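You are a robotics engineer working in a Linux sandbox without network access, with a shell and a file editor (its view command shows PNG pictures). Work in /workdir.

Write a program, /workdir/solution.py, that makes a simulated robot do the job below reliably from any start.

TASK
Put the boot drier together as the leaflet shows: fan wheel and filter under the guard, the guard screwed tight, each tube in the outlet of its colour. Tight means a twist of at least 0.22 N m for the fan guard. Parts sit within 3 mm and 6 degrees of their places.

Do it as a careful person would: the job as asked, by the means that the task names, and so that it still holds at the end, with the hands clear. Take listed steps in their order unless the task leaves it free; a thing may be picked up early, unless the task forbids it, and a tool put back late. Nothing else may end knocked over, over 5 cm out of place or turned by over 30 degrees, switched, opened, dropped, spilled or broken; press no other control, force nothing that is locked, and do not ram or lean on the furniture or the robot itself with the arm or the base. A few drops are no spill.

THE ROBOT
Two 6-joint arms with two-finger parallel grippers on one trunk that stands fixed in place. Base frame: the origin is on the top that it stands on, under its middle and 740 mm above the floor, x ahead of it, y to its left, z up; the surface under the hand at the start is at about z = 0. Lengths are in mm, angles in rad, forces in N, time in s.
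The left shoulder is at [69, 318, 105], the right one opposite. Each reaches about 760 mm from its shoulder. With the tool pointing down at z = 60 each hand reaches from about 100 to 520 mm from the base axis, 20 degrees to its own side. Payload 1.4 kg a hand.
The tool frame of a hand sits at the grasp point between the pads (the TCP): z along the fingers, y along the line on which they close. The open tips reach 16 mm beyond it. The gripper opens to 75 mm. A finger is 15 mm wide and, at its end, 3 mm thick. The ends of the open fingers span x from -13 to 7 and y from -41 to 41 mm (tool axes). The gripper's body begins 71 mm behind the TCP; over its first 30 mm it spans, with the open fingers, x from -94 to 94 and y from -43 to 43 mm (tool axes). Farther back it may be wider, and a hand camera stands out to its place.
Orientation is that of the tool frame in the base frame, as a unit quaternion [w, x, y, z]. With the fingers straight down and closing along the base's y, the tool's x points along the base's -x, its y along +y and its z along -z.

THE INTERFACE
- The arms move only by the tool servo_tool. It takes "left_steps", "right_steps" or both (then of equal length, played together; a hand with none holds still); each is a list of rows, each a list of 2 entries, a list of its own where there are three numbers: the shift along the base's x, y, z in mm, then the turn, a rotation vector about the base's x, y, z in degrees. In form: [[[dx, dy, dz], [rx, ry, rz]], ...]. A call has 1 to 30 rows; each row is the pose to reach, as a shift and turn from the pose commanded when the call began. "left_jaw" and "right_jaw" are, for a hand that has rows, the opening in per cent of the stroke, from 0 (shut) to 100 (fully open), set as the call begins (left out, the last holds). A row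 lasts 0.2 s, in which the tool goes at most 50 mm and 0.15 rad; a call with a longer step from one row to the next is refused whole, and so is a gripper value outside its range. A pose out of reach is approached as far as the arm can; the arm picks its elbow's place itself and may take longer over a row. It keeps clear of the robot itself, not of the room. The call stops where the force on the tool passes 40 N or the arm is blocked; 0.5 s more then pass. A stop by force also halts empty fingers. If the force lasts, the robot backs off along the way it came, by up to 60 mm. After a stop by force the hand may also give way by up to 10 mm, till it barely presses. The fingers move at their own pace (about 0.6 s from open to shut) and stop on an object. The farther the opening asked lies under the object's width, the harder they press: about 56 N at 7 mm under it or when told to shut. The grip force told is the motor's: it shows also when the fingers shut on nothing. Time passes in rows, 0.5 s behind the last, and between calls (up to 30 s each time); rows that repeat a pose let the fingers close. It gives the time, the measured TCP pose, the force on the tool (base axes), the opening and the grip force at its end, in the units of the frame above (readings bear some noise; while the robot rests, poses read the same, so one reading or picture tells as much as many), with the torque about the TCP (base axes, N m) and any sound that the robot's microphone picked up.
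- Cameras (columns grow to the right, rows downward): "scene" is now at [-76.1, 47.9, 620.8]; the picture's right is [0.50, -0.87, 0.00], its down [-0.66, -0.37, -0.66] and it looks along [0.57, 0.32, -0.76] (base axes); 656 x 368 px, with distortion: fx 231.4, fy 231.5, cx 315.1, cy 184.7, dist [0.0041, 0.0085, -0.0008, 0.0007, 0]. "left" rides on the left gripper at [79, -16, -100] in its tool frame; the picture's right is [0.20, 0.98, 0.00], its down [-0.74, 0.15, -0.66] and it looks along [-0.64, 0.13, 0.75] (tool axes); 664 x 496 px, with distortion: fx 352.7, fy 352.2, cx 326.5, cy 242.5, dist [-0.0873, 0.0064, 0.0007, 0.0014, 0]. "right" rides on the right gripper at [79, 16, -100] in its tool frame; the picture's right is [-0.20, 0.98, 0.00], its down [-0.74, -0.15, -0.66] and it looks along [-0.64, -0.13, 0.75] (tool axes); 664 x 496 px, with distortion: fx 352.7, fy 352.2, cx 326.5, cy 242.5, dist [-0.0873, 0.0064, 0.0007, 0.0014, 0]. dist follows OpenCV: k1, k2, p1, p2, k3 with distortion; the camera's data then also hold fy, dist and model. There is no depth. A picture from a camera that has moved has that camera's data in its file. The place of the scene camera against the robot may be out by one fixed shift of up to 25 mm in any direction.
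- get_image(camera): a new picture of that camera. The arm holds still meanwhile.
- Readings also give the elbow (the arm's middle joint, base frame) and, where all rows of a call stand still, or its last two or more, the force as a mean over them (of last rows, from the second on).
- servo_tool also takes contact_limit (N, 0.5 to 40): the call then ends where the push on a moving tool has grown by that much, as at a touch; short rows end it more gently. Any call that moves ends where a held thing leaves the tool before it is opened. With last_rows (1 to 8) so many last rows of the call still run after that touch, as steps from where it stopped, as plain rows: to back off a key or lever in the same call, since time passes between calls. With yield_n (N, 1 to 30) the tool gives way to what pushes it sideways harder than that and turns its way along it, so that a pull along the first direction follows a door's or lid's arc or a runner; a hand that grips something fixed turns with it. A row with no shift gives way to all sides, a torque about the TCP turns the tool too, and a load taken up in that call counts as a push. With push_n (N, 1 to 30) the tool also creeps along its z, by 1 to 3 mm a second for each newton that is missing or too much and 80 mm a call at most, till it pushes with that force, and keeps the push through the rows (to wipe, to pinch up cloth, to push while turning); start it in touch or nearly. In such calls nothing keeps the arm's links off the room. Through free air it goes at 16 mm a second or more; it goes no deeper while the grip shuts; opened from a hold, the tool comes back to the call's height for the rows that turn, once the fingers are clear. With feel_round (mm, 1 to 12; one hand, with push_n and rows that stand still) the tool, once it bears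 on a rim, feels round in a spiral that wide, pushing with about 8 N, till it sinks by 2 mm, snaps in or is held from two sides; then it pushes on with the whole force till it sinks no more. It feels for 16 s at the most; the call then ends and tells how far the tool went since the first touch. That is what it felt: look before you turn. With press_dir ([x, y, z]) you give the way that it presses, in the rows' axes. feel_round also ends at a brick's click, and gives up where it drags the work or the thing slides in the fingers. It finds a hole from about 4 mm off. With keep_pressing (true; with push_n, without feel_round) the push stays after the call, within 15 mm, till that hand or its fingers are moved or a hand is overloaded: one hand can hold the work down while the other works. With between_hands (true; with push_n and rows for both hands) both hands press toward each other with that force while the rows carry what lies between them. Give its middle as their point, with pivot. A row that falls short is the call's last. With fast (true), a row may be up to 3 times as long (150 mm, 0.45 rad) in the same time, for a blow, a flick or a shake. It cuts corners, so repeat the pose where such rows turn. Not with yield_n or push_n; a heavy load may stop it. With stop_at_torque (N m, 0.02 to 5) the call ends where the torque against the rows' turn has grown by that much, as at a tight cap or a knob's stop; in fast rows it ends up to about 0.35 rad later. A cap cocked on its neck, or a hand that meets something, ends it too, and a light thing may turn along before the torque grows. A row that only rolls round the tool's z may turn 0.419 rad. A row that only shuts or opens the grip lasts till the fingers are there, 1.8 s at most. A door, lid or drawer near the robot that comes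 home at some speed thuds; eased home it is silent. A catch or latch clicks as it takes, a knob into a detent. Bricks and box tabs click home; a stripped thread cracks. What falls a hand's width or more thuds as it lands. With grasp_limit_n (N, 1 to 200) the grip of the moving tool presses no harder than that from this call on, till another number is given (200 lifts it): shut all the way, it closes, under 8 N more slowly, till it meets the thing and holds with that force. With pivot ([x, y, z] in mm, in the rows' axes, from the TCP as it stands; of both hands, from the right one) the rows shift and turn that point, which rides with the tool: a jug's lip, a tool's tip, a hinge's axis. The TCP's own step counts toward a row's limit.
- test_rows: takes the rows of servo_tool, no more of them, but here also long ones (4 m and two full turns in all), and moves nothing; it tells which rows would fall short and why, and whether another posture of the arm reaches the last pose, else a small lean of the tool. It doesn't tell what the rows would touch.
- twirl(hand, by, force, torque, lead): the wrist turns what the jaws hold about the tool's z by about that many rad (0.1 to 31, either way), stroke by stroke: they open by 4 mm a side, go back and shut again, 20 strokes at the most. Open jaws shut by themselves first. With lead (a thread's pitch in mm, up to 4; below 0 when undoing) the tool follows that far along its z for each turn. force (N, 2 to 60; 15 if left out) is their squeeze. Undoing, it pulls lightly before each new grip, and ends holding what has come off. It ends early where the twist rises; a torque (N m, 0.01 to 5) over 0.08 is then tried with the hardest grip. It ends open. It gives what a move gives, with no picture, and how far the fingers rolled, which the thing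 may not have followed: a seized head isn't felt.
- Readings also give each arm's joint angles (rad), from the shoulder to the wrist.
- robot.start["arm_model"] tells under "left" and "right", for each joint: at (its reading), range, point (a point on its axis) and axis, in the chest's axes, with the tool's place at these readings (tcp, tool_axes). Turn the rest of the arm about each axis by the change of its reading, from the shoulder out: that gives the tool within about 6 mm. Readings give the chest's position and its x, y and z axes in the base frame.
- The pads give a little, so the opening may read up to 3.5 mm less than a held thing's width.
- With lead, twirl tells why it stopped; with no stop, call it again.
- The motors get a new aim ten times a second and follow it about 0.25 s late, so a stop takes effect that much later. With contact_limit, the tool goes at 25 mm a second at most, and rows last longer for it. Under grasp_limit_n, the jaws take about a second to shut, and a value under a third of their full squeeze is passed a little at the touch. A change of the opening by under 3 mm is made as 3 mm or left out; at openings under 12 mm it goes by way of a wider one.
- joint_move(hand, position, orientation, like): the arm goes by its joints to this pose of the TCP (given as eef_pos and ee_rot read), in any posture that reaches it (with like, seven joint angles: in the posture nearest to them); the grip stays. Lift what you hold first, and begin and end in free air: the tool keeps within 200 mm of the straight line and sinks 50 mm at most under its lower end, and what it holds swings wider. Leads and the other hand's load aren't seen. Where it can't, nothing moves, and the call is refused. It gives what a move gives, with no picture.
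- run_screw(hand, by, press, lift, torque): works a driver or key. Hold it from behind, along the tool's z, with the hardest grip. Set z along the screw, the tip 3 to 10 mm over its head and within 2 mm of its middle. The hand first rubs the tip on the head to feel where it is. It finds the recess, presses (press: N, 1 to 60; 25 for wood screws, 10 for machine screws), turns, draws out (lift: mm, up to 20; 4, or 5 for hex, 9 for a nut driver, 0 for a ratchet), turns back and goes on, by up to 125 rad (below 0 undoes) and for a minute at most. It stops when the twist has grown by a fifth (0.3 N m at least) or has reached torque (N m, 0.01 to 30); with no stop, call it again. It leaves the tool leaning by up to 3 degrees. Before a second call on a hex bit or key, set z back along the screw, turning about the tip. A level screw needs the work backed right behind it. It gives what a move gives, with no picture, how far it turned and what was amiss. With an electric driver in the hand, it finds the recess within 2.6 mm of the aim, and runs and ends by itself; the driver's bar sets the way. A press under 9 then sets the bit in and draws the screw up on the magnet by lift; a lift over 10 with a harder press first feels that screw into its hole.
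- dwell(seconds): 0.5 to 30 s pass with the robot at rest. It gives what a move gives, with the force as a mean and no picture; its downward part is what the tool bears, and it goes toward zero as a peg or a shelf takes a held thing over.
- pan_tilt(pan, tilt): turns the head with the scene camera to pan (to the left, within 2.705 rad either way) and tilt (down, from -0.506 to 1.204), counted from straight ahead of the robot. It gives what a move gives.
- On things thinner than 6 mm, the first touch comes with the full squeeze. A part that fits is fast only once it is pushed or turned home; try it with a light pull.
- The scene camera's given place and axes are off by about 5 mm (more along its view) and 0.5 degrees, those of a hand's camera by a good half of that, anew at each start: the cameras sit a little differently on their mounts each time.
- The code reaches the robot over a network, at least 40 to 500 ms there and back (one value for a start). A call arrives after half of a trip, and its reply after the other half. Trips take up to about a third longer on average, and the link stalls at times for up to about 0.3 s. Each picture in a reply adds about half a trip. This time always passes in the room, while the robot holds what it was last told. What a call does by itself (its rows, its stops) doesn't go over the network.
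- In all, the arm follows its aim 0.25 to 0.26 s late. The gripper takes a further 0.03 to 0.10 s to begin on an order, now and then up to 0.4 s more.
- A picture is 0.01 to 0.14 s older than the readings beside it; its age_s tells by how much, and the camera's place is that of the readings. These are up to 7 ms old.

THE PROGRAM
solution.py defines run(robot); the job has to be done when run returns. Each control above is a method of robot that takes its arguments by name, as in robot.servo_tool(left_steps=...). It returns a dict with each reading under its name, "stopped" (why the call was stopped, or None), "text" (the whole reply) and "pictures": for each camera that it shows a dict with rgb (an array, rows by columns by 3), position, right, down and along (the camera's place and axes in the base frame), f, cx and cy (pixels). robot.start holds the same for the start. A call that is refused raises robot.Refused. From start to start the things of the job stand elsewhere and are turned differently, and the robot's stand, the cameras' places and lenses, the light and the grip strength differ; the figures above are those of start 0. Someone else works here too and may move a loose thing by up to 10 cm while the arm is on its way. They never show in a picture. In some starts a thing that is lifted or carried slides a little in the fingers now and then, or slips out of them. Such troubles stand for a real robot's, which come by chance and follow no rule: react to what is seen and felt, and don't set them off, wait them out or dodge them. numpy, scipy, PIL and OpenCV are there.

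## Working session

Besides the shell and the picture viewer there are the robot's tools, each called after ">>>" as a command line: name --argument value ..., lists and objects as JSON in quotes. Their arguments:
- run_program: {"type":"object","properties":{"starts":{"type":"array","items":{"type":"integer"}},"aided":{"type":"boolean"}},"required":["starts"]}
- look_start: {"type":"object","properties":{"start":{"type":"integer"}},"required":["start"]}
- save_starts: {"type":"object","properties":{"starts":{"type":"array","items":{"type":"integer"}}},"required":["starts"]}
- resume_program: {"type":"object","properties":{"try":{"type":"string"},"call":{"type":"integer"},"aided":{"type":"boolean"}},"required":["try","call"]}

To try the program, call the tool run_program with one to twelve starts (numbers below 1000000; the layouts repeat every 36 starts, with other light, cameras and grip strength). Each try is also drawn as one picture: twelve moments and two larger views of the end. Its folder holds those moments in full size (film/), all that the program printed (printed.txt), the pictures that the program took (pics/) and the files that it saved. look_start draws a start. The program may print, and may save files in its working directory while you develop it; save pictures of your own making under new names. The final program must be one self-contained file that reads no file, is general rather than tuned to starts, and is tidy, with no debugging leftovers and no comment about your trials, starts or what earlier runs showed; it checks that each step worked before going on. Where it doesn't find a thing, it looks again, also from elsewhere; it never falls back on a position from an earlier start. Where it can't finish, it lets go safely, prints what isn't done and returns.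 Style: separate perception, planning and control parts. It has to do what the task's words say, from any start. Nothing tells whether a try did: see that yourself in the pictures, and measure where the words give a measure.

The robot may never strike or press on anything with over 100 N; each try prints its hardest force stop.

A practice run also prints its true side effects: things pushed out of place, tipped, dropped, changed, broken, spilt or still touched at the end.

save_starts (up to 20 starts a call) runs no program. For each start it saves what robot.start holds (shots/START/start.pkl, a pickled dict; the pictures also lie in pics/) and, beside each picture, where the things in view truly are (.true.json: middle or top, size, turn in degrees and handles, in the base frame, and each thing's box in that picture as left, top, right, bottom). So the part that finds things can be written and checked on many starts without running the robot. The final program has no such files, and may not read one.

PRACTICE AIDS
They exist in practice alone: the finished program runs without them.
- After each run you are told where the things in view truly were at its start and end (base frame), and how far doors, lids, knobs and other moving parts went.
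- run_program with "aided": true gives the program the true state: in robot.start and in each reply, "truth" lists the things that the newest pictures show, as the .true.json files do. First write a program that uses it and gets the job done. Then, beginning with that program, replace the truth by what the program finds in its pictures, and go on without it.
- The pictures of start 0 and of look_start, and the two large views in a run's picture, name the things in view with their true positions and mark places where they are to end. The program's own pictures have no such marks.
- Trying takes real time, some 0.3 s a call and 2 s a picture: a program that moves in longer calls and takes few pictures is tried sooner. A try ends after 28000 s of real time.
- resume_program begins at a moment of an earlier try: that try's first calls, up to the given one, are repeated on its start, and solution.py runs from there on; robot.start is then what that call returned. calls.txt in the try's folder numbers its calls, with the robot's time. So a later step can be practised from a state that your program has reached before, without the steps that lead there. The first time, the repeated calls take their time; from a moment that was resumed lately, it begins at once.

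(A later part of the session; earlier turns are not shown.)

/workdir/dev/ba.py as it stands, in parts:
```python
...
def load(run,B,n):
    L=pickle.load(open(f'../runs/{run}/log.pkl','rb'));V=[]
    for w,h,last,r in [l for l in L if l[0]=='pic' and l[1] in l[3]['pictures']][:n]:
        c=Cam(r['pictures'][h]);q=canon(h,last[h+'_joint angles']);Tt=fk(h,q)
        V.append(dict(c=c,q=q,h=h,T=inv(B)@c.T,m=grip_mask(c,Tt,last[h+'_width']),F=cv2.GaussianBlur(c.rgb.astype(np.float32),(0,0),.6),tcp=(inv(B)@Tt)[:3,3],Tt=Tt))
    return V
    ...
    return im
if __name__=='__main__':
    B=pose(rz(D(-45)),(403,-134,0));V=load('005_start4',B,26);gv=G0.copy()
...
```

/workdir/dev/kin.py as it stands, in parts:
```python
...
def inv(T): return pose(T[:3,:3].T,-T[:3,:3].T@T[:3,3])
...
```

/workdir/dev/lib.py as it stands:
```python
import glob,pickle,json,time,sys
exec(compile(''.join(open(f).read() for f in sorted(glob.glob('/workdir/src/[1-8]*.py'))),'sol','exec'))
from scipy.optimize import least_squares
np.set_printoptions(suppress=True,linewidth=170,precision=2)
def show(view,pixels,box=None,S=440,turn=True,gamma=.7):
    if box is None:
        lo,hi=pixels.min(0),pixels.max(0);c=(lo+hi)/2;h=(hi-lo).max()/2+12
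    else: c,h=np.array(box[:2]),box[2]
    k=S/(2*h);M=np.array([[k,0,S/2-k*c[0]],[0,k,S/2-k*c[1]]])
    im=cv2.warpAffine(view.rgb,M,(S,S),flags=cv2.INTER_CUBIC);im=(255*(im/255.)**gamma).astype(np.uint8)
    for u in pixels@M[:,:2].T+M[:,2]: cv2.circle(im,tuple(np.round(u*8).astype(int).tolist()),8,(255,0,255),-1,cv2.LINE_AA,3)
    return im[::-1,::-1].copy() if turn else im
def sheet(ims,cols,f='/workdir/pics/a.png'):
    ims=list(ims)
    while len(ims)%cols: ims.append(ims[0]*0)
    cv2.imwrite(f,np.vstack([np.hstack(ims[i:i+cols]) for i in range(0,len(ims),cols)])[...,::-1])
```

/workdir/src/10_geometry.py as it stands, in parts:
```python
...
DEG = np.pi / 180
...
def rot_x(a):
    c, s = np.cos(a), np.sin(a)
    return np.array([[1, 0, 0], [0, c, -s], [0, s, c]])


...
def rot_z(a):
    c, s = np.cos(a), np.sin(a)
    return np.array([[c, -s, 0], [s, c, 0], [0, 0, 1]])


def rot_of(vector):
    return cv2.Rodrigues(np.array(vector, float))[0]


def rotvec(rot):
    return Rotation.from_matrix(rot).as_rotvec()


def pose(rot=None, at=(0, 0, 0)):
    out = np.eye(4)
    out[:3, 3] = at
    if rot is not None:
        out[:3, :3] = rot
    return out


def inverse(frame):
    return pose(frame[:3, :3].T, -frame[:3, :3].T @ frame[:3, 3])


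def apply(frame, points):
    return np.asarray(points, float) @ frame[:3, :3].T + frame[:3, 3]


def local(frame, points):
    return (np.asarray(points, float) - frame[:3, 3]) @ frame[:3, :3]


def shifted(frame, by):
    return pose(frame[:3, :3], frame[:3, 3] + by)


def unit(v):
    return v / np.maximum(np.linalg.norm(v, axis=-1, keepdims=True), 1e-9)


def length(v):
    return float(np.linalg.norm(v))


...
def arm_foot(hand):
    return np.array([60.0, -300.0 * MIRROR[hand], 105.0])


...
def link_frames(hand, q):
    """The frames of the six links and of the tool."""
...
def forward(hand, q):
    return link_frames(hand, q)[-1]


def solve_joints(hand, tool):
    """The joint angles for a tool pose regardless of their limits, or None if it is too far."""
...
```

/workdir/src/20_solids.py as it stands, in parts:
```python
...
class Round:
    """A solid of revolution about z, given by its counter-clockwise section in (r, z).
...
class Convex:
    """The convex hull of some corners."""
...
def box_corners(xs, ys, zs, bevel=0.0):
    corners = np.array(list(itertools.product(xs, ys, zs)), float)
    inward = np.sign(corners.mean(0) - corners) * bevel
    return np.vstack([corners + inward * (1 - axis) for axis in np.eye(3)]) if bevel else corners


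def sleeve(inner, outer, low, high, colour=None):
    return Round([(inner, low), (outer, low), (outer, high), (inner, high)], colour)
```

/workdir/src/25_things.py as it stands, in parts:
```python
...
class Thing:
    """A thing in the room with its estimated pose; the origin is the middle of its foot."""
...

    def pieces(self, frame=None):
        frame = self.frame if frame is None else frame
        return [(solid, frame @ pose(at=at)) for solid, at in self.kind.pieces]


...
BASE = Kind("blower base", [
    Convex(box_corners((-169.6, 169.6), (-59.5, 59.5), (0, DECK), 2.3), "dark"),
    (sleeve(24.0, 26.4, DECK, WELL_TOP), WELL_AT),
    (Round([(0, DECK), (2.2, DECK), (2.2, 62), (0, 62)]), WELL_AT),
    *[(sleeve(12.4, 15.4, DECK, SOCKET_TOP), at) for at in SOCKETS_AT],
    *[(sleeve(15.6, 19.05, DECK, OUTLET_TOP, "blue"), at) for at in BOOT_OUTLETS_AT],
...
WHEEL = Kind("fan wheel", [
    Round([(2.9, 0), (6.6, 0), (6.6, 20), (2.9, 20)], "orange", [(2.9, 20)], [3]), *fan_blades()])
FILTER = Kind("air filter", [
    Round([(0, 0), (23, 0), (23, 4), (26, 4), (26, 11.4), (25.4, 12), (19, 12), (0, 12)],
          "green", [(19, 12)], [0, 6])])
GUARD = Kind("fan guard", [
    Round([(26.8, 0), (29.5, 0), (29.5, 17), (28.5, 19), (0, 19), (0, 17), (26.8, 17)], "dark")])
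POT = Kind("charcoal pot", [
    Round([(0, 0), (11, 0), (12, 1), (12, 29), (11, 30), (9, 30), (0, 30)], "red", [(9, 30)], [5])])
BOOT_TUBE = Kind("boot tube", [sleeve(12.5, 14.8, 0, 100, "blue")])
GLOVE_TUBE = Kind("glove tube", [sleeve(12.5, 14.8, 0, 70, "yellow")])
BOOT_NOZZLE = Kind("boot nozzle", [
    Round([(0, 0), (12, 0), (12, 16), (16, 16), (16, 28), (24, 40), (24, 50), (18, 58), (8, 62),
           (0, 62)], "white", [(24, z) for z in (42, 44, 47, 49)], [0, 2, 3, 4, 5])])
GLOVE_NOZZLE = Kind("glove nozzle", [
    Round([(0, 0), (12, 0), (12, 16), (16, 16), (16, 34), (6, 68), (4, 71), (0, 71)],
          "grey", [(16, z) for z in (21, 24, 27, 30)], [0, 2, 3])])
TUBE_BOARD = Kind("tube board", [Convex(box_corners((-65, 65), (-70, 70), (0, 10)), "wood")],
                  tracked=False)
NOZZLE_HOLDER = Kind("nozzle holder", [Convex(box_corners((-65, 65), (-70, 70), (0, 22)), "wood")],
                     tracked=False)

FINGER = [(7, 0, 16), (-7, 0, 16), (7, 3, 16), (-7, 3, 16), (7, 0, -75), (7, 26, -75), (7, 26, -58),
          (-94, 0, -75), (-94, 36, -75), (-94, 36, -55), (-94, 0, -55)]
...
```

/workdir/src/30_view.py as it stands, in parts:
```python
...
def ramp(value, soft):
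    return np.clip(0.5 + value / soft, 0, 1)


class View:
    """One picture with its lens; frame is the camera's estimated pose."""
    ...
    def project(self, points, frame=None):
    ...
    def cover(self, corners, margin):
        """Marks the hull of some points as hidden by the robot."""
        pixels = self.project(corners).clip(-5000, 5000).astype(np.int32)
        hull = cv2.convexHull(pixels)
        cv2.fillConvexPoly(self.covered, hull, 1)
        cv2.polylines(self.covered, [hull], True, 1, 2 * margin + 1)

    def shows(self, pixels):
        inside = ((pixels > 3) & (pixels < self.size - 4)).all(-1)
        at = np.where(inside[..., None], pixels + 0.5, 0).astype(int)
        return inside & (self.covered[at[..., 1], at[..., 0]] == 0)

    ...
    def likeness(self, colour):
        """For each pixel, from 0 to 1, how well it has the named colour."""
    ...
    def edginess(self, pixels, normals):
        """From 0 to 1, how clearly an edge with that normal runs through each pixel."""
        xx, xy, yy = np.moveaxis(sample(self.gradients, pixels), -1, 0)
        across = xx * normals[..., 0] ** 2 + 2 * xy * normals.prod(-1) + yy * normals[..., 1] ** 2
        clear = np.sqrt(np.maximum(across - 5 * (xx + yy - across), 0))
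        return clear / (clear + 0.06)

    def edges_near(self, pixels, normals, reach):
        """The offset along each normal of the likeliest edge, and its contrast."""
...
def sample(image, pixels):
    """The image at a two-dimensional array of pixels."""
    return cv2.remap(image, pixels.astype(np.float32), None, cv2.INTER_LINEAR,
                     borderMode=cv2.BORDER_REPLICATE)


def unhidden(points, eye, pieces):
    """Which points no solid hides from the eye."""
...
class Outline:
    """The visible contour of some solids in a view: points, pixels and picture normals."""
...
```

View /workdir/pics/a.png

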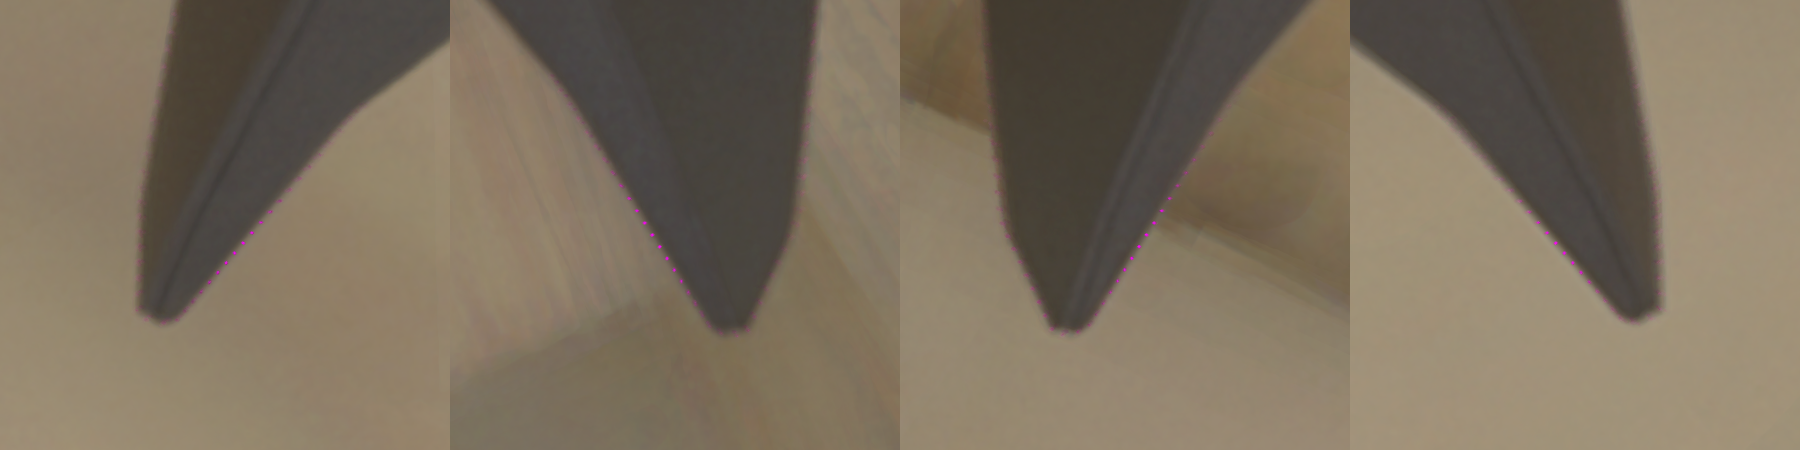

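```bash
cd /workdir/src; python3 - <<'E'
s=open('25_things.py').read()
s=s[:s.index("FINGER = [")]
open('25_things.py','w').write(s)
E
cat > 27_body.py <<'E'
FINGERTIP = [(6.2, 0, 14.8), (6.2, 2.7, 14.8), (-6.3, 0, 14.8), (-6.3, 3, 14.8),
             (6.2, 1.2, -18), (6.2, 8.8, -18), (-35, 1.3, -18), (-35, 13.2, -18)]
FINGER_ROOT = [*FINGERTIP[4:], (7, 6, -73), (7, 21, -73), (7, 19, -56), (-94, 6, -73),
               (-94, 38, -73), (-94, 38, -58), (-72, 3, -50), (-72, 29, -50)]
SIDES = (-1, 1)
FINGERTIPS = [Convex(np.array(FINGERTIP) * [1, side, 1], spacing=5.0) for side in SIDES]
FINGER_ROOTS = [Convex(np.array(FINGER_ROOT) * [1, side, 1]) for side in SIDES]
PALM = Convex(box_corners((-96, 7), (-52, 52), (-101, -71)), spacing=20.0)


def finger_pieces(solids, tool, width):
    return [(solid, tool @ pose(at=(0, side * width / 2, 0))) for solid, side in zip(solids, SIDES)]


def gripper_pieces(tool, width):
    return ([(PALM, tool)] + finger_pieces(FINGERTIPS, tool, width)
            + finger_pieces(FINGER_ROOTS, tool, width))


class ArmModel:
    """Where a hand truly is at given joint readings.

    Its errors: joint offsets, sag under gravity, the seats of the gripper and of the arm's
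    foot, and what is left over near the posture of the last picture.
    """

    MASSES = np.array([0, 1.47, 0.98, 0.47, 0.4, 0.75])
    MASS_CENTRES = np.array([(0, 0, 0, 1), (0, 0, 130, 1), (-54, 0, 120, 1), (0, 0, 55, 1),
                             (0, 0, 10, 1), (0, 0, 80, 1)], float)
    LEFTOVER = slice(24, 30)
    SPREAD = np.concatenate([np.full(6, 1.5 * DEG), np.array([0, 0.15, 0.15, 0.7, 0.7, 0]) * DEG,
                             np.repeat([1.5, 0.4 * DEG], 3), np.repeat([3.0, 1.5 * DEG], 3),
                             np.repeat([0.9, 0.25 * DEG], 3)])

    def __init__(self, hand, told_mount):
        self.hand, self.told_mount, self.mount = hand, told_mount, told_mount
        self.errors = np.zeros(len(self.SPREAD))
        self.last_posture = np.zeros(6)

    def nudge(self, step):
        self.errors += step

    def _gravity_torques(self, q):
        frames = np.array(link_frames(self.hand, q)[:6])
        moments = np.einsum("kij,kj->ki", frames, self.MASS_CENTRES)[:, :2] * self.MASSES[:, None]
        beyond = np.triu(np.ones((6, 6)))
        lever = beyond @ moments - (beyond @ self.MASSES)[:, None] * frames[:, :2, 3]
        axes = frames[range(6), :2, [2, 1, 1, 1, 0, 2]]
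        return 9.81e-3 * (lever[:, 0] * axes[:, 1] - lever[:, 1] * axes[:, 0])

    def tool(self, q, errors=None):
        offsets, sag, seat, foot, leftover = (self.errors if errors is None else errors).reshape(5, 6)
        tool = forward(self.hand, q + offsets + sag * self._gravity_torques(q))
        tool = shifted(tool @ pose(rot_of(seat[3:]), seat[:3]), -arm_foot(self.hand))
        return nudged(pose(rot_of(foot[3:]), arm_foot(self.hand) + foot[:3]) @ tool, leftover)

    def camera(self, q):
        return self.tool(q) @ self.mount

    def camera_slopes(self, q):
        """How the camera's pose changes with each error."""
        camera = self.camera(q)
        return np.column_stack([difference(self.tool(q, self.errors + step) @ self.mount, camera)
                                for step in 1e-4 * np.eye(len(self.errors))]) / 1e-4

    def joints(self, tool, rounds=3):
        """The joint readings at which the hand truly has this pose, or None if it is too far."""
        q = solve_joints(self.hand, shifted(tool, -15 * unit(tool[:3, 3] - arm_foot(self.hand))))
        for _ in range(rounds):
            if q is not None:
                q = solve_joints(self.hand, forward(self.hand, q) @ inverse(self.tool(q)) @ tool)
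        return q


E
python3 - <<'E'
s=open('10_geometry.py').read()
s=s.replace('''def unit(v):''','''def nudged(frame, step):
    """The frame after a small shift and a turn about its own origin."""
    return pose(rot_of(step[3:]) @ frame[:3, :3], frame[:3, 3] + step[:3])


def difference(frame, origin):
    """The step that nudges origin into frame."""
    return np.r_[frame[:3, 3] - origin[:3, 3], rotvec(frame[:3, :3] @ origin[:3, :3].T)]


def unit(v):''')
open('10_geometry.py','w').write(s)
s=open('25_things.py').read()
s=s.replace('''    def pieces(self, frame=None):''','''    def nudge(self, step):
        self.frame = nudged(self.frame, step)

    def pieces(self, frame=None):''')
open('25_things.py','w').write(s)
E
cat > 35_track.py <<'E'
# ======================================================================================
# Perception: fitting the models to a hand camera's picture
# ======================================================================================


def painted_pixels(view, camera, pieces, blockers):
    """The pixels at which the solids should show their colour."""
    eye, points = camera[:3, 3], []
    for solid, frame in pieces:
        facing = (solid.skin_normals * unit(local(frame, eye) - solid.skin)).sum(1) > 0.25
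        points.append(apply(frame, solid.skin[facing & solid.painted]))
    points = thinned(np.vstack(points), 90)
    pixels = view.project(points, camera)
    keep = view.shows(pixels)
    keep[keep] = unhidden(points[keep], eye, blockers)
    return pixels[keep]


def thinned(rows, most):
    if len(rows) <= most:
        return rows
    return rows[np.sort(np.random.default_rng(0).choice(len(rows), most, replace=False))]


def colour_groups(thing, frame):
    """The solids of a thing that are sought together, as lists of pieces."""
    pieces = thing.pieces(frame)
    if thing.kind is BASE:
        return [[piece] for piece in pieces if piece[0].colour in HUES]
    return [pieces]


class Fit:
    """Fits a camera's pose and the poses of some things to one picture.

    The unknowns are six steps for the camera and six for each thing; prior is their covariance.
    """

    EDGE_CONTRAST = 0.035

    def __init__(self, view, things, prior, others=()):
        self.view, self.things, self.prior, self.others = view, things, prior, list(others)
        self.pull = np.zeros(len(prior))
        self.information = np.zeros_like(prior)
        self.quality = {}

    @property
    def steps(self):
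        return (self.prior @ self.pull).reshape(-1, 6)

    @property
    def camera(self):
        return nudged(self.view.frame, self.steps[0])

    def frame(self, thing):
        return nudged(thing.frame, self.steps[1 + self.things.index(thing)])

    def blockers(self):
        return self.others + [p for thing in self.things for p in thing.pieces(self.frame(thing))]

    def run(self):
        """Fits, and returns the things that were seen where the fit puts them."""
        things = list(self.things)
        sightings = [sighting for thing in things for sighting in self._sightings(thing)]
        for _ in range(3):
            self.pull[:] = 0
            rough = [s for s in sightings if s[0] in things]
            for softness in (40, 16, 8, 4):
                self._solve([self._sighting_rows(*s[:3], softness) for s in rough])
            for reach in (6, 5, 4, 3, 2, 2):
                self._solve([self._edge_rows(thing, reach) for thing in things])
            self.quality.update({thing: self._quality(thing) for thing in things})
            good = [thing for thing in things if self.quality[thing] >= 1]
            if len(good) == len(things):
                return good
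            things = good
        self.pull[:], self.information[:] = 0, 0
        return []

    def _slopes(self, thing, points, normals):
        """How far the points move along their picture normals with each unknown."""
        camera, index = self.camera, 6 + 6 * self.things.index(thing)
        moved = self.view.project(points[:, None] + 0.05 * np.eye(3), camera)
        slope = ((moved - self.view.project(points, camera)[:, None]) * normals[:, None]).sum(2) / 0.05
        rows = np.zeros((len(points), len(self.prior)))
        rows[:, :6] = -np.c_[slope, np.cross(points - camera[:3, 3], slope)]
        rows[:, index:index + 6] = np.c_[slope, np.cross(points - self.frame(thing)[:3, 3], slope)]
        return rows

    def _sightings(self, thing):
        """Slides each outline over the picture: (thing, point on it, pixel where it fits best)."""
        view, blockers = self.view, self.blockers()
        for pieces in colour_groups(thing, thing.frame):
            outline = Outline(view, view.frame, pieces, blockers)
            inner = painted_pixels(view, view.frame, pieces, blockers)
            if outline.share < 0.3 or len(inner) < 5:
                continue
            point = outline.points.mean(0)
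            slopes = self._slopes(thing, np.array([point, point]), np.eye(2))
            doubt = slopes @ self.prior @ slopes.T + np.eye(2)
            reach = np.clip(3.2 * np.sqrt(np.diag(doubt)), 3, 90)
            xs, ys = (np.arange(-r, r + 0.1, max(1.0, r / 30)) for r in reach)
            shifts = np.stack(np.meshgrid(xs, ys), -1).reshape(-1, 1, 2)
            edge = thinned(np.c_[outline.pixels, outline.normals], 120)
            colour = sample(view.likeness(pieces[0][0].colour), inner + shifts).mean(1)
            merit = (view.edginess(edge[:, :2] + shifts, edge[:, 2:]).mean(1) + colour
                     - 0.015 * (shifts @ np.linalg.inv(doubt) * shifts).sum((1, 2)))
            if colour[merit.argmax()] > 0.3:
                yield thing, local(thing.frame, point), view.project(point) + shifts[merit.argmax(), 0]

    def _sighting_rows(self, thing, point, pixel, softness):
        point = apply(self.frame(thing), point)
        miss = pixel - self.view.project(point, self.camera)
        weight = 1 / (1 + (miss @ miss) / softness ** 2) / 2.0 ** 2
        return self._slopes(thing, np.array([point, point]), np.eye(2)), miss, np.full(2, weight)

    def _edge_rows(self, thing, reach):
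        outline = Outline(self.view, self.camera, thing.pieces(self.frame(thing)), self.blockers())
        count = len(outline.points)
        if count < 8:
            return np.zeros((0, len(self.prior))), np.zeros(0), np.zeros(0)
        miss, contrast = self.view.edges_near(outline.pixels, outline.normals, reach)
        worth = min(1.0, (80 if thing.kind is BASE else 30) / count) / 0.6 ** 2
        weight = worth * ramp(contrast - self.EDGE_CONTRAST, 0.04) / (1 + (3 * miss / reach) ** 2)
        return self._slopes(thing, outline.points, outline.normals), miss, weight

    def _solve(self, blocks):
        self.information[:] = 0
        drive = np.zeros(len(self.prior))
        for rows, miss, weight in blocks:
            self.information += rows.T @ (rows * weight[:, None])
            drive += rows.T @ (weight * miss)
        self.pull = np.linalg.solve(self.information @ self.prior + np.eye(len(drive)),
                                    drive + self.information @ self.steps.ravel())

    def _quality(self, thing):
        """At least 1 where both the contour and the colour of the thing are there."""
        view, camera, blockers = self.view, self.camera, self.blockers()
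        pieces = thing.pieces(self.frame(thing))
        outline = Outline(view, camera, pieces, blockers)
        inner = painted_pixels(view, camera, pieces[:1], blockers)
        if len(outline.points) < 12 or len(inner) < 3:
            return 0.0
        miss, contrast = view.edges_near(outline.pixels, outline.normals, 2.5)
        edges = np.mean((abs(miss) < 1.2) & (contrast > self.EDGE_CONTRAST))
        colour = sample(view.likeness(pieces[0][0].colour), inner[None]).mean()
        return min(edges / 0.55, colour / 0.3)


class Belief:
    """One covariance over the errors of the arms, of the scene camera and of the things."""

    def __init__(self):
        self.slots, self.covariance = {}, np.zeros((0, 0))

    def enter(self, item, spreads, source=None, slopes=None):
        """Starts an item afresh; with slopes, it also shares the errors of source."""
        if item not in self.slots:
            self.slots[item] = len(self.covariance) + np.arange(len(spreads))
            self.covariance = np.pad(self.covariance, (0, len(spreads)))
        slot, mapping = self.slots[item], np.eye(len(self.covariance))
        mapping[slot] = 0
        if source is not None:
            mapping[np.ix_(slot, self.slots[source])] = slopes
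        self.covariance = mapping @ self.covariance @ mapping.T
        self.covariance[slot, slot] += np.square(spreads)

    def doubt(self, thing):
        """How unsure the place of a thing is."""
        slot = self.slots[thing][:3]
        return float(np.sqrt(self.covariance[slot, slot].max()))

    def loosen(self, things, spreads):
        """Allows for the things having moved, as one body, about the first one."""
        slopes = np.zeros((len(self.covariance), 6))
        for thing in things:
            slopes[self.slots[thing]] = carried_along(thing.foot - things[0].foot) * spreads
        self.covariance += slopes @ slopes.T

    def update(self, view, arm, q, things, others):
        """Corrects everything by a hand camera's picture; returns the things seen in it."""
        self._forget_leftover(arm, q)
        view.frame = arm.camera(q)
        mapping = np.zeros((6 + 6 * len(things), len(self.covariance)))
        mapping[:6, self.slots[arm]] = arm.camera_slopes(q)
        for k, thing in enumerate(things):
            mapping[6 + 6 * k:12 + 6 * k, self.slots[thing]] = np.eye(6)
        shared = self.covariance @ mapping.T
        fit = Fit(view, things, mapping @ shared, others)
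        seen = fit.run()
        gain = np.linalg.solve(fit.information @ fit.prior + np.eye(len(mapping)), fit.information)
        self.covariance -= shared @ (gain + gain.T) / 2 @ shared.T
        steps = shared @ fit.pull
        for item, slot in self.slots.items():
            item.nudge(steps[slot])
        view.frame = arm.camera(q)
        view.fit = fit  # DEV
        return seen

    def _forget_leftover(self, arm, q):
        kept = np.exp(-length(q - arm.last_posture) / 1.0 - 0.03)
        slot, arm.last_posture = self.slots[arm][arm.LEFTOVER], q
        arm.errors[arm.LEFTOVER] *= kept
        self.covariance[slot] *= kept
        self.covariance[:, slot] *= kept
        self.covariance[slot, slot] += (1 - kept ** 2) * arm.SPREAD[arm.LEFTOVER] ** 2


def carried_along(lever):
    """How a point at this lever follows the small steps of the body that it is on."""
    slopes = np.eye(6)
    slopes[:3, 3:] = np.cross(np.eye(3), lever).T
    return slopes


def find_camera_mount(views, told_mount, width):
    """Where a hand camera truly sits on its gripper, from the fingertips in its pictures."""
    pieces = finger_pieces(FINGERTIPS, pose(), width)

    def contour(mount):
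        outline = Outline(views[0], mount, pieces, [])
        keep = outline.points[:, 2] > -14
        return outline.points[keep], outline.pixels[keep], outline.normals[keep]

    points, _, normals = contour(told_mount)
    shifts = np.array(list(itertools.product(np.arange(-8, 8.1, 0.6), repeat=3)))
    pixels = views[0].project(points - shifts[:, None], told_mount)
    merit = sum(view.edginess(pixels, normals).mean(1) for view in views)
    mount = shifted(told_mount, shifts[merit.argmax()])
    for reach in (4, 3, 3, 2, 2):
        points, pixels, normals = contour(mount)
        moved = views[0].project(points[:, None] - 0.05 * np.eye(3), mount)
        slopes = np.tile(((moved - pixels[:, None]) * normals[:, None]).sum(2) / 0.05, (len(views), 1))
        miss, contrast = np.hstack([view.edges_near(pixels, normals, reach) for view in views])
        weight = (contrast > 0.1) / (1 + (4 * miss / reach) ** 2)
        mount = shifted(mount, np.linalg.solve(slopes.T @ (slopes * weight[:, None]) + 0.05 * np.eye(3),
                                               slopes.T @ (weight * miss)))
    return mount


E
cd ../dev; cat > prof.py <<'E'
from lib import *
from kin import canon
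d=pickle.load(open('../shots/4/start.pkl','rb'));h='right'
L=[l for l in pickle.load(open('../runs/005_start4/log.pkl','rb')) if l[0]=='pic']
V=[View(l[3]['pictures'][h]) for l in L]
X=inverse(pose(np.array(d['arm_model'][h]['tool_axes']).T,d[h+'_eef_pos']))@View(d['pictures'][h]).told
arm=ArmModel(h,X);arm.mount=find_camera_mount(V[:3],X,75);print((arm.mount-X)[:3,3],(find_camera_mount(V[26:29],X,75)-X)[:3,3])
tr=[(WHEEL,234,-161,0,-55),(FILTER,284,-245,0,0),(POT,156,-149,0,0),(POT,310,-362,0,0),(GLOVE_TUBE,162,68,10,0),(GLOVE_TUBE,214,22,10,0),(BOOT_TUBE,215,128,10,0),(BOOT_TUBE,267,81,10,0),(GLOVE_NOZZLE,633,-332,6,0),(GLOVE_NOZZLE,667,-393,6,0),(BOOT_NOZZLE,704,-294,6,0),(BOOT_NOZZLE,737,-355,6,0),(GUARD,357,-294,0,0),(BASE,403,-134,0,-45),(TUBE_BOARD,215,75,0,-42),(NOZZLE_HOLDER,685,-344,0,-61)]
T=[Thing(k,pose(rot_z(a*DEG),(x,y,z))) for k,x,y,z,a in tr]
B=Belief();B.enter(arm,arm.SPREAD)
for t in T: B.enter(t,[1,1,.1,.001,.001,.01])
obs={}
for i,v in enumerate(V):
    t0=time.time();q=solve_joints(h,v.told@inverse(X));v.frame=arm.camera(q)
    for so,f in gripper_pieces(arm.tool(q),75): v.cover(apply(f,so.corners),4)
    bl=[p for t in T for p in t.pieces()]
    th=[t for t in T if t.kind.tracked and length(t.middle-v.frame[:3,3])<400 and Outline(v,v.frame,t.pieces(),bl).share>(.1 if t.kind is BASE else .3)]
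    seen=B.update(v,arm,q,th,[p for t in T if t not in th for p in t.pieces()])
    if i<4 or i>24: print(i,round(time.time()-t0,1),v.fit.steps[0,:3],v.fit.steps[0,3:]/DEG,' '.join(f"{''.join(w[0] for w in t.kind.name.split())}{v.fit.quality[t]:.1f}" for t in th))
    for t in th:
        o=Outline(v,v.frame,t.pieces(),[p for t in T for p in t.pieces()])
        obs.setdefault(t.kind.name,[]).append((length(t.middle-v.frame[:3,3])/o.share**.3,i,o.pixels,inverse(t.frame)@v.frame))
for t,r in zip(T,tr): print(t.kind.name,t.foot-r[1:4])
ims=[]
for k,o in obs.items():
    if k!='blower base':
        for _,i,u,_ in sorted(o,key=lambda x:x[0])[:1 if k[-4:] in('tube',' pot','uard') else 2]: ims.append(show(V[i],u))
sheet(ims,4);pickle.dump(obs,open('obs.pkl','wb'))
E
python3 prof.py
```

```text
[ 4.11 -1.2  -2.57] [ 4.   -1.23 -2.48]
0 0.3 [ 3.25  1.28 -2.86] [-1.63  1.7   0.89] fw0.9 af1.6 fg1.8 bb1.4
1 0.1 [-0.96  0.32 -0.87] [-0.08  1.23  0.52] gn1.6 bb1.5
2 0.2 [-0.88 -1.58 -0.09] [-0.06 -0.23 -0.06] af1.7 cp1.8 fg1.8 bb1.6
3 0.2 [ 0.93  0.13 -1.54] [ 0.12 -0.54  0.02] bn1.4 bb1.6
25 0.2 [-0.45 -0.33 -0.11] [-0.02 -0.08 -0.29] fg1.6 bb1.4
26 0.3 [-0.53  0.15 -0.56] [0.03 0.03 0.14] fw0.7 af1.6 cp1.8 gt1.8 bt1.7 fg1.8 bb1.1
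27 0.2 [ 0.68  0.1  -0.37] [ 0.11  0.02 -0.04] fw1.2 af1.7 cp1.7 fg1.8
28 0.4 [-0.68 -0.28 -0.38] [ 0.05 -0.18 -0.1 ] fw0.7 af1.7 cp1.8 gt1.8 bt1.5 fg1.7 bb1.4
29 0.3 [-1.08  0.11 -0.04] [-0.02  0.04  0.22] fw0.7 af1.6 cp1.5 bb1.4
30 0.3 [ 0.54 -0.8   0.06] [0.09 0.09 0.06] fw0.8 af1.8 cp1.8 fg1.7 bb1.7
31 0.2 [ 0.15  0.17 -0.78] [-0.09 -0.06 -0.18] fw0.7 af1.6 cp1.8
32 0.4 [-0.48 -0.47 -0.64] [ 0.04 -0.22 -0.06] fw0.7 af1.7 cp1.8 fg1.8 bb1.4
33 0.2 [-0.64 -0.34 -0.37] [ 0.06 -0.06  0.27] af1.8 fg1.6 bb1.6
34 0.2 [-0.34 -0.15 -0.18] [-0.1  -0.06 -0.07] af1.8 cp1.8 fg1.8 bb1.3
35 0.2 [ 0.03 -0.49 -0.85] [ 0.01 -0.21 -0.05] cp1.8 fg1.5 bb1.5
36 0.2 [ 0.03 -0.09  0.21] [0.07 0.05 0.1 ] af1.8 cp1.8 fg1.6 bb1.3
37 0.2 [-0.57 -0.11  0.03] [-0.19 -0.05 -0.2 ] af1.8 cp1.7 fg1.6 bb1.4
38 0.1 [ 1.35  0.22 -0.62] [-0.07  0.31 -0.01] af1.8 cp1.6 fg1.7
39 0.2 [-0.65 -0.43 -1.02] [-0.04 -0.34 -0.01] cp1.7 fg1.7 bb1.4
40 0.1 [-0.05  0.22 -0.36] [-0.15  0.12  0.14] cp1.8 fg1.7
41 0.3 [ 0.72 -0.25 -0.14] [ 0.18  0.05 -0.36] gn1.5 gn1.5 bn1.5 bn1.5 bb0.0
42 0.2 [ 0.55 -0.91 -0.61] [ 0.08  0.   -0.04] gn1.4 gn1.5 bn1.4 bn1.5
43 0.2 [ 0.81 -0.64 -0.73] [ 0.12 -0.06 -0.03] gn1.1 gn1.2 bn1.2
44 0.2 [ 0.75 -1.05  0.21] [-0.   -0.   -0.03] gn1.1 bn1.2 bn1.3
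45 0.2 [-0.54  0.24 -0.75] [-0.09 -0.1   0.14] gt1.8 gt1.8 bt1.8 bt1.8 bb1.5
46 0.2 [-0.09  0.08 -0.61] [ 0.03 -0.08 -0.02] gt1.8 gt1.8 bt1.7 bt1.8 bb1.6
47 0.2 [-0.64  0.65 -0.23] [ 0.02 -0.02  0.26] gt1.7 gt1.8 bt1.8 bt1.7 bb1.4
fan wheel [-0.38 -0.67  0.01]
air filter [-0.49 -0.52 -0.05]
charcoal pot [-1.26 -0.1   0.03]
charcoal pot [ 0.37 -0.85 -0.  ]
glove tube [-0.82  1.36  0.  ]
glove tube [-0.45  0.51  0.1 ]
boot tube [-0.36  1.42  0.02]
boot tube [0.08 1.54 0.13]
glove nozzle [ 1.32 -0.29 -0.01]
glove nozzle [ 0.45 -0.72  0.03]
boot nozzle [0.11 0.17 0.03]
boot nozzle [ 0.52 -0.4   0.02]
fan guard [-0.2  -1.02  0.3 ]
blower base [ 0.09 -0.63 -0.6 ]
tube board [0. 0. 0.]
nozzle holder [0. 0. 0.]
```

View /workdir/pics/a.png

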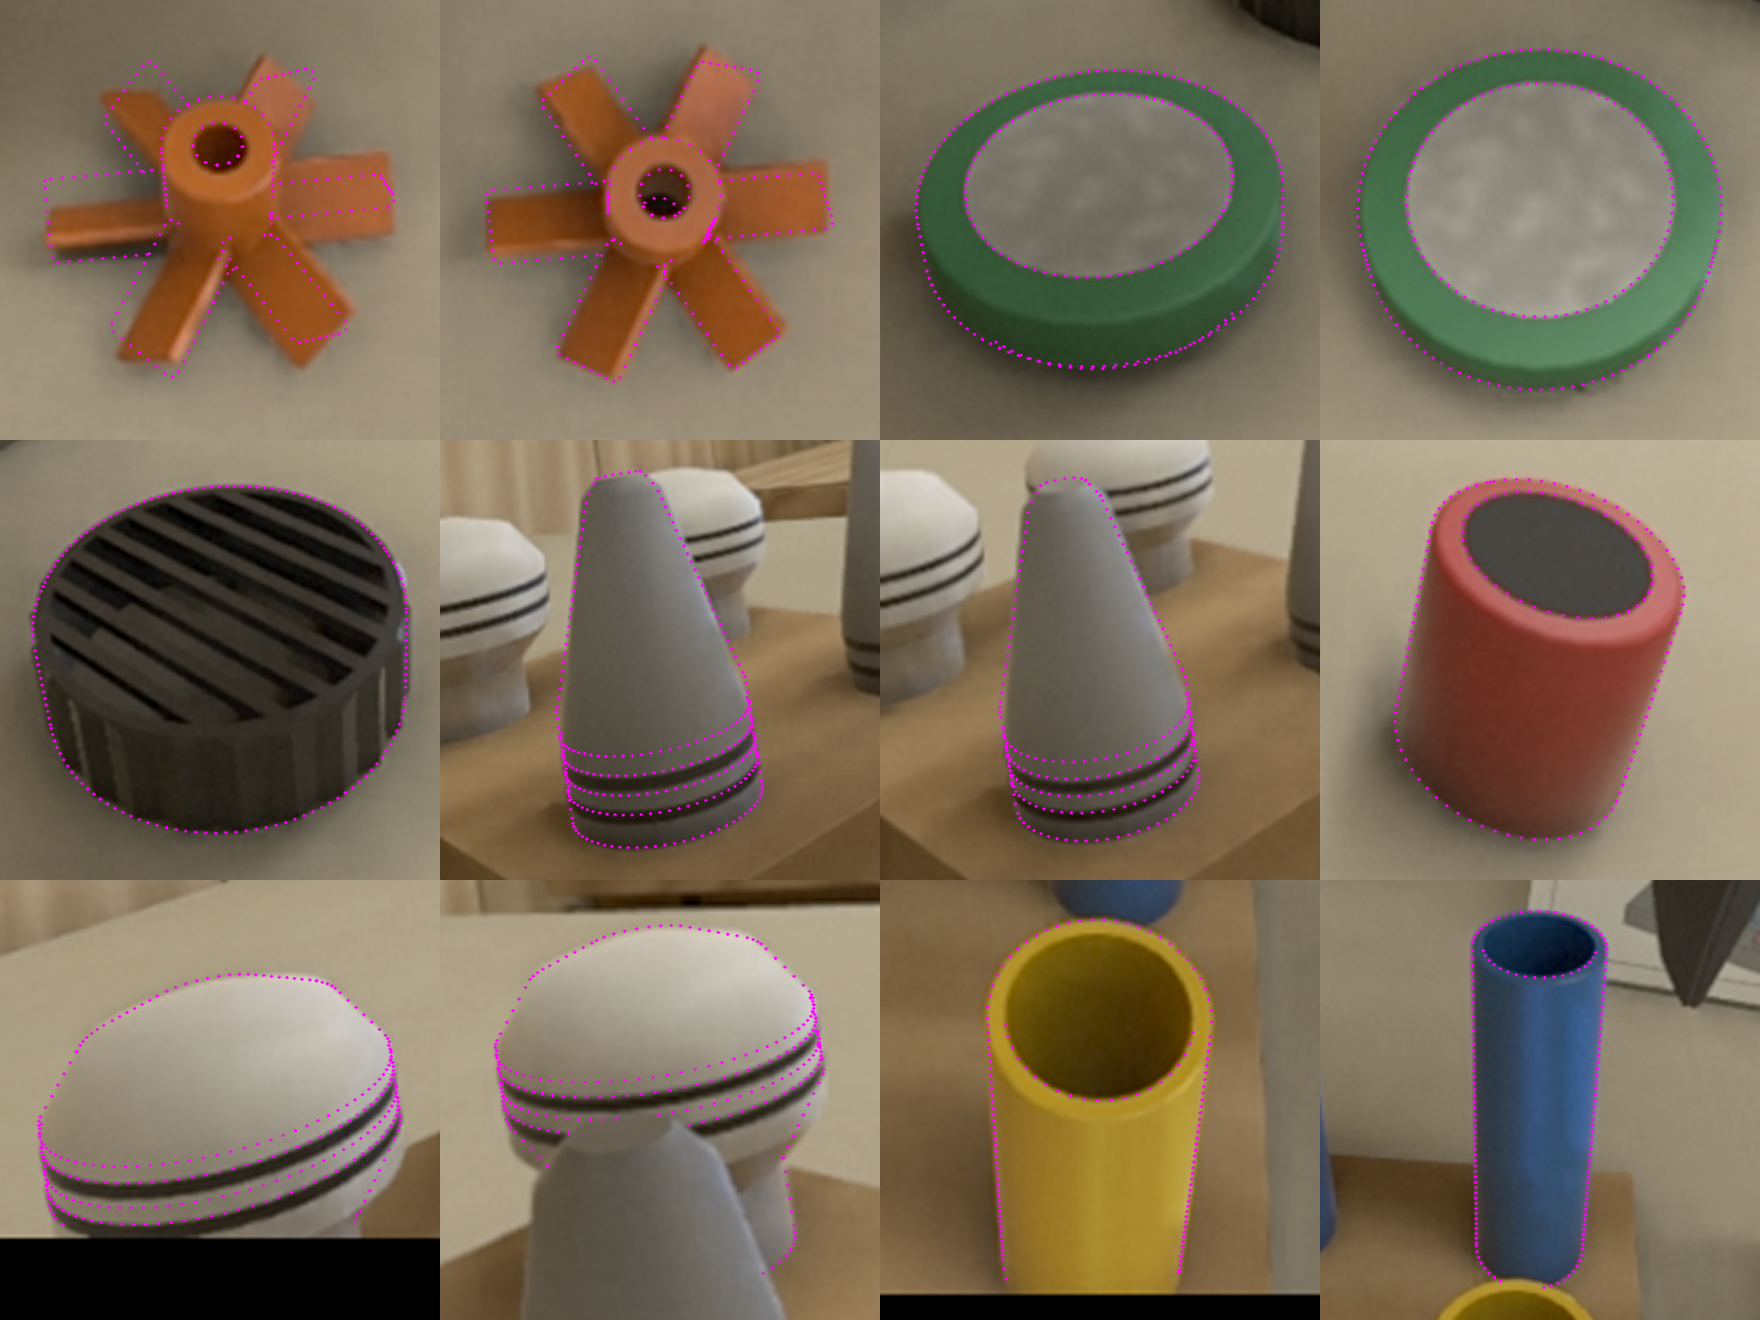

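```bash
cd /workdir/dev; cat > shp.py <<'E'
from lib import *
from scipy.spatial import cKDTree
def fitshape(make,g,views,minz=-1,pr=1.,fixed=()):
    g=np.array(g,float);g0=g.copy();ng=len(g);C=[c.copy() for v,c in views];tt=np.zeros((len(C),3))
    for w in (3,3,2.5,2,2,2,1.5,1.5):
        S=[[(s,pose()) for s in make(g+.15*e)] for e in np.vstack([0*g,np.eye(ng)])]
        H=np.zeros((ng+3*len(C),)*2);b=np.zeros(len(H));rs=[]
        for j,(v,_) in enumerate(views):
            c=shifted(C[j],tt[j]);o=Outline(v,c,S[0],S[0]);k=o.points[:,2]>minz;u,n,P=o.pixels[k],o.normals[k],o.points[k]
            d,ct=v.edges_near(u,n,w);J=[]
            for s in S[1:]:
                PP=np.vstack([x.outline(c[:3,3],.15)[0] for x,_ in s]);dd,i=cKDTree(PP).query(P);J.append(np.where(dd<1,((v.project(PP[i],c)-u)*n).sum(1)/.15,0))
            J=np.array(J+[((v.project(P-.1*e,c)-u)*n).sum(1)/.1 for e in np.eye(3)]).T
            W=(ct>.05)/(1+(3*d/w)**2);ix=np.r_[:ng,ng+3*j:ng+3*j+3];H[np.ix_(ix,ix)]+=J.T@(J*W[:,None]);b[ix]+=J.T@(W*d);rs.append(np.median(abs(d)))
        p=np.r_[np.full(ng,pr),np.full(3*len(C),5.)];p[list(fixed)]=1e6
        x=np.linalg.solve(H+np.diag(p),b-p*np.r_[g-g0,tt.ravel()]);g+=x[:ng];tt+=x[ng:].reshape(-1,3)
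    print(g,np.round(rs,2),tt.mean(0));return [show(v,Outline(v,shifted(c,t),S[0],S[0]).pixels) for (v,c),t in zip(views[:2],tt)]
if __name__=='__main__':
    h='right';L=[l for l in pickle.load(open('../runs/005_start4/log.pkl','rb')) if l[0]=='pic']
    V=[View(l[3]['pictures'][h]) for l in L];obs=pickle.load(open('obs.pkl','rb'))
    def vs(k,n=6): return [(V[i],c) for _,i,u,c in sorted(obs[k],key=lambda x:x[0])[:n]]
    def wheel(g):
        bl=box_corners((6,g[2]),(-g[3],g[3]),(-g[4],g[4]))@rot_x(g[5]*5*DEG).T+UP*g[6]
        return [Round([(g[0],0),(g[1],0),(g[1],20),(g[0],20)],None,[(g[0],20)])]+[Convex(bl@rot_z(k*np.pi/3+g[7]*3*DEG).T) for k in range(6)]
    ims=fitshape(wheel,[3,6.6,21,5,.7,9,4.5,0],vs('fan wheel'))
    ims+=fitshape(lambda g:[Round([(0,0),(12,0),(12,16),(g[0],16),(g[1],g[2]),(g[3],g[4]),(g[5],g[6]),(0,g[6])],None,[(g[0],z) for z in g[7:]])],[16,15.8,33,6,67,3.5,70.5,19.2,21.4,24.4,26.6],vs('glove nozzle'),15.9)
    ims+=fitshape(lambda g:[Round([(0,0),(12,0),(12,16),(g[0],16),(g[0],g[1]),(g[2],g[3]),(g[2],g[4]),(g[5],g[6]),(g[7],g[8]),(0,g[8])],None,[(g[2],z) for z in g[9:]])],[16,27,24,37,50,18,58,8,62,41.5,43,46.3,47.8],vs('boot nozzle')[::-1],15.9)
    ims+=fitshape(lambda g:[Round([(0,0),(g[0],0),(g[0],g[1]),(g[2],g[1]),(g[2],11.4),(g[2]-.6,12),(0,12)],None,[(g[3],g[4])])],[22,4,26,19,12],vs('air filter',10))[:1]
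    ims+=fitshape(lambda g:[Round([(0,0),(g[0],0),(g[0],g[1]),(g[2],g[3]),(0,g[3])])],[29.5,17,28.5,19],vs('fan guard',10))[:1]
    fitshape(lambda g:[Round([(0,0),(g[0]-1,0),(g[0],1),(g[0],g[1]-1),(g[0]-1,g[1]),(0,g[1])],None,[(g[2],g[3])])],[12,30,9,30],vs('charcoal pot',10))
    fitshape(lambda g:[sleeve(g[0],g[1],0,g[2])],[12.5,14.8,70],vs('glove tube',6))
    fitshape(lambda g:[sleeve(g[0],g[1],0,g[2])],[12.5,14.8,100],vs('boot tube',6))
    sheet(ims,4)
E
python3 shp.py
```

```text
[ 3.19  6.96 21.47  5.1   0.68  8.37  5.3   0.14] [0.19 0.16 0.18 0.14 0.24 0.15] [-0.05  0.09  0.08]
[16.2  15.67 30.96  6.95 67.81  3.93 71.21 19.86 21.92 24.88 26.95] [0.17 0.19 0.28 0.17 0.11 0.18] [0.08 0.01 0.12]
[16.13 28.03 24.   36.18 49.93 17.21 58.92  7.58 61.74 41.95 42.02 46.97 47.1 ] [0.15 0.18 0.18 0.25 0.22 0.22] [ 0.01 -0.01 -0.  ]
[22.63  4.01 26.04 19.07 12.33] [0.1  0.11 0.12 0.09 0.09 0.06 0.1  0.06 0.08 0.13] [0.06 0.01 0.05]
[29.9  15.52 29.13 18.06] [0.2  0.34 0.31 0.11 0.28 0.12 0.28 0.23 0.5  0.15] [-0.2   0.04 -0.17]
[11.93 30.34  8.99 29.99] [0.11 0.11 0.08 0.11 0.16 0.12 0.17 0.09 0.16 0.14] [0.01 0.01 0.04]
[12.19 15.03 69.53] [0.16 0.18 0.19 0.12 0.18 0.4 ] [-0.   -0.11 -0.09]
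[12.04 14.78 99.92] [0.11 0.21 0.17 0.12 0.16 0.21] [-0.04  0.04  0.02]
```

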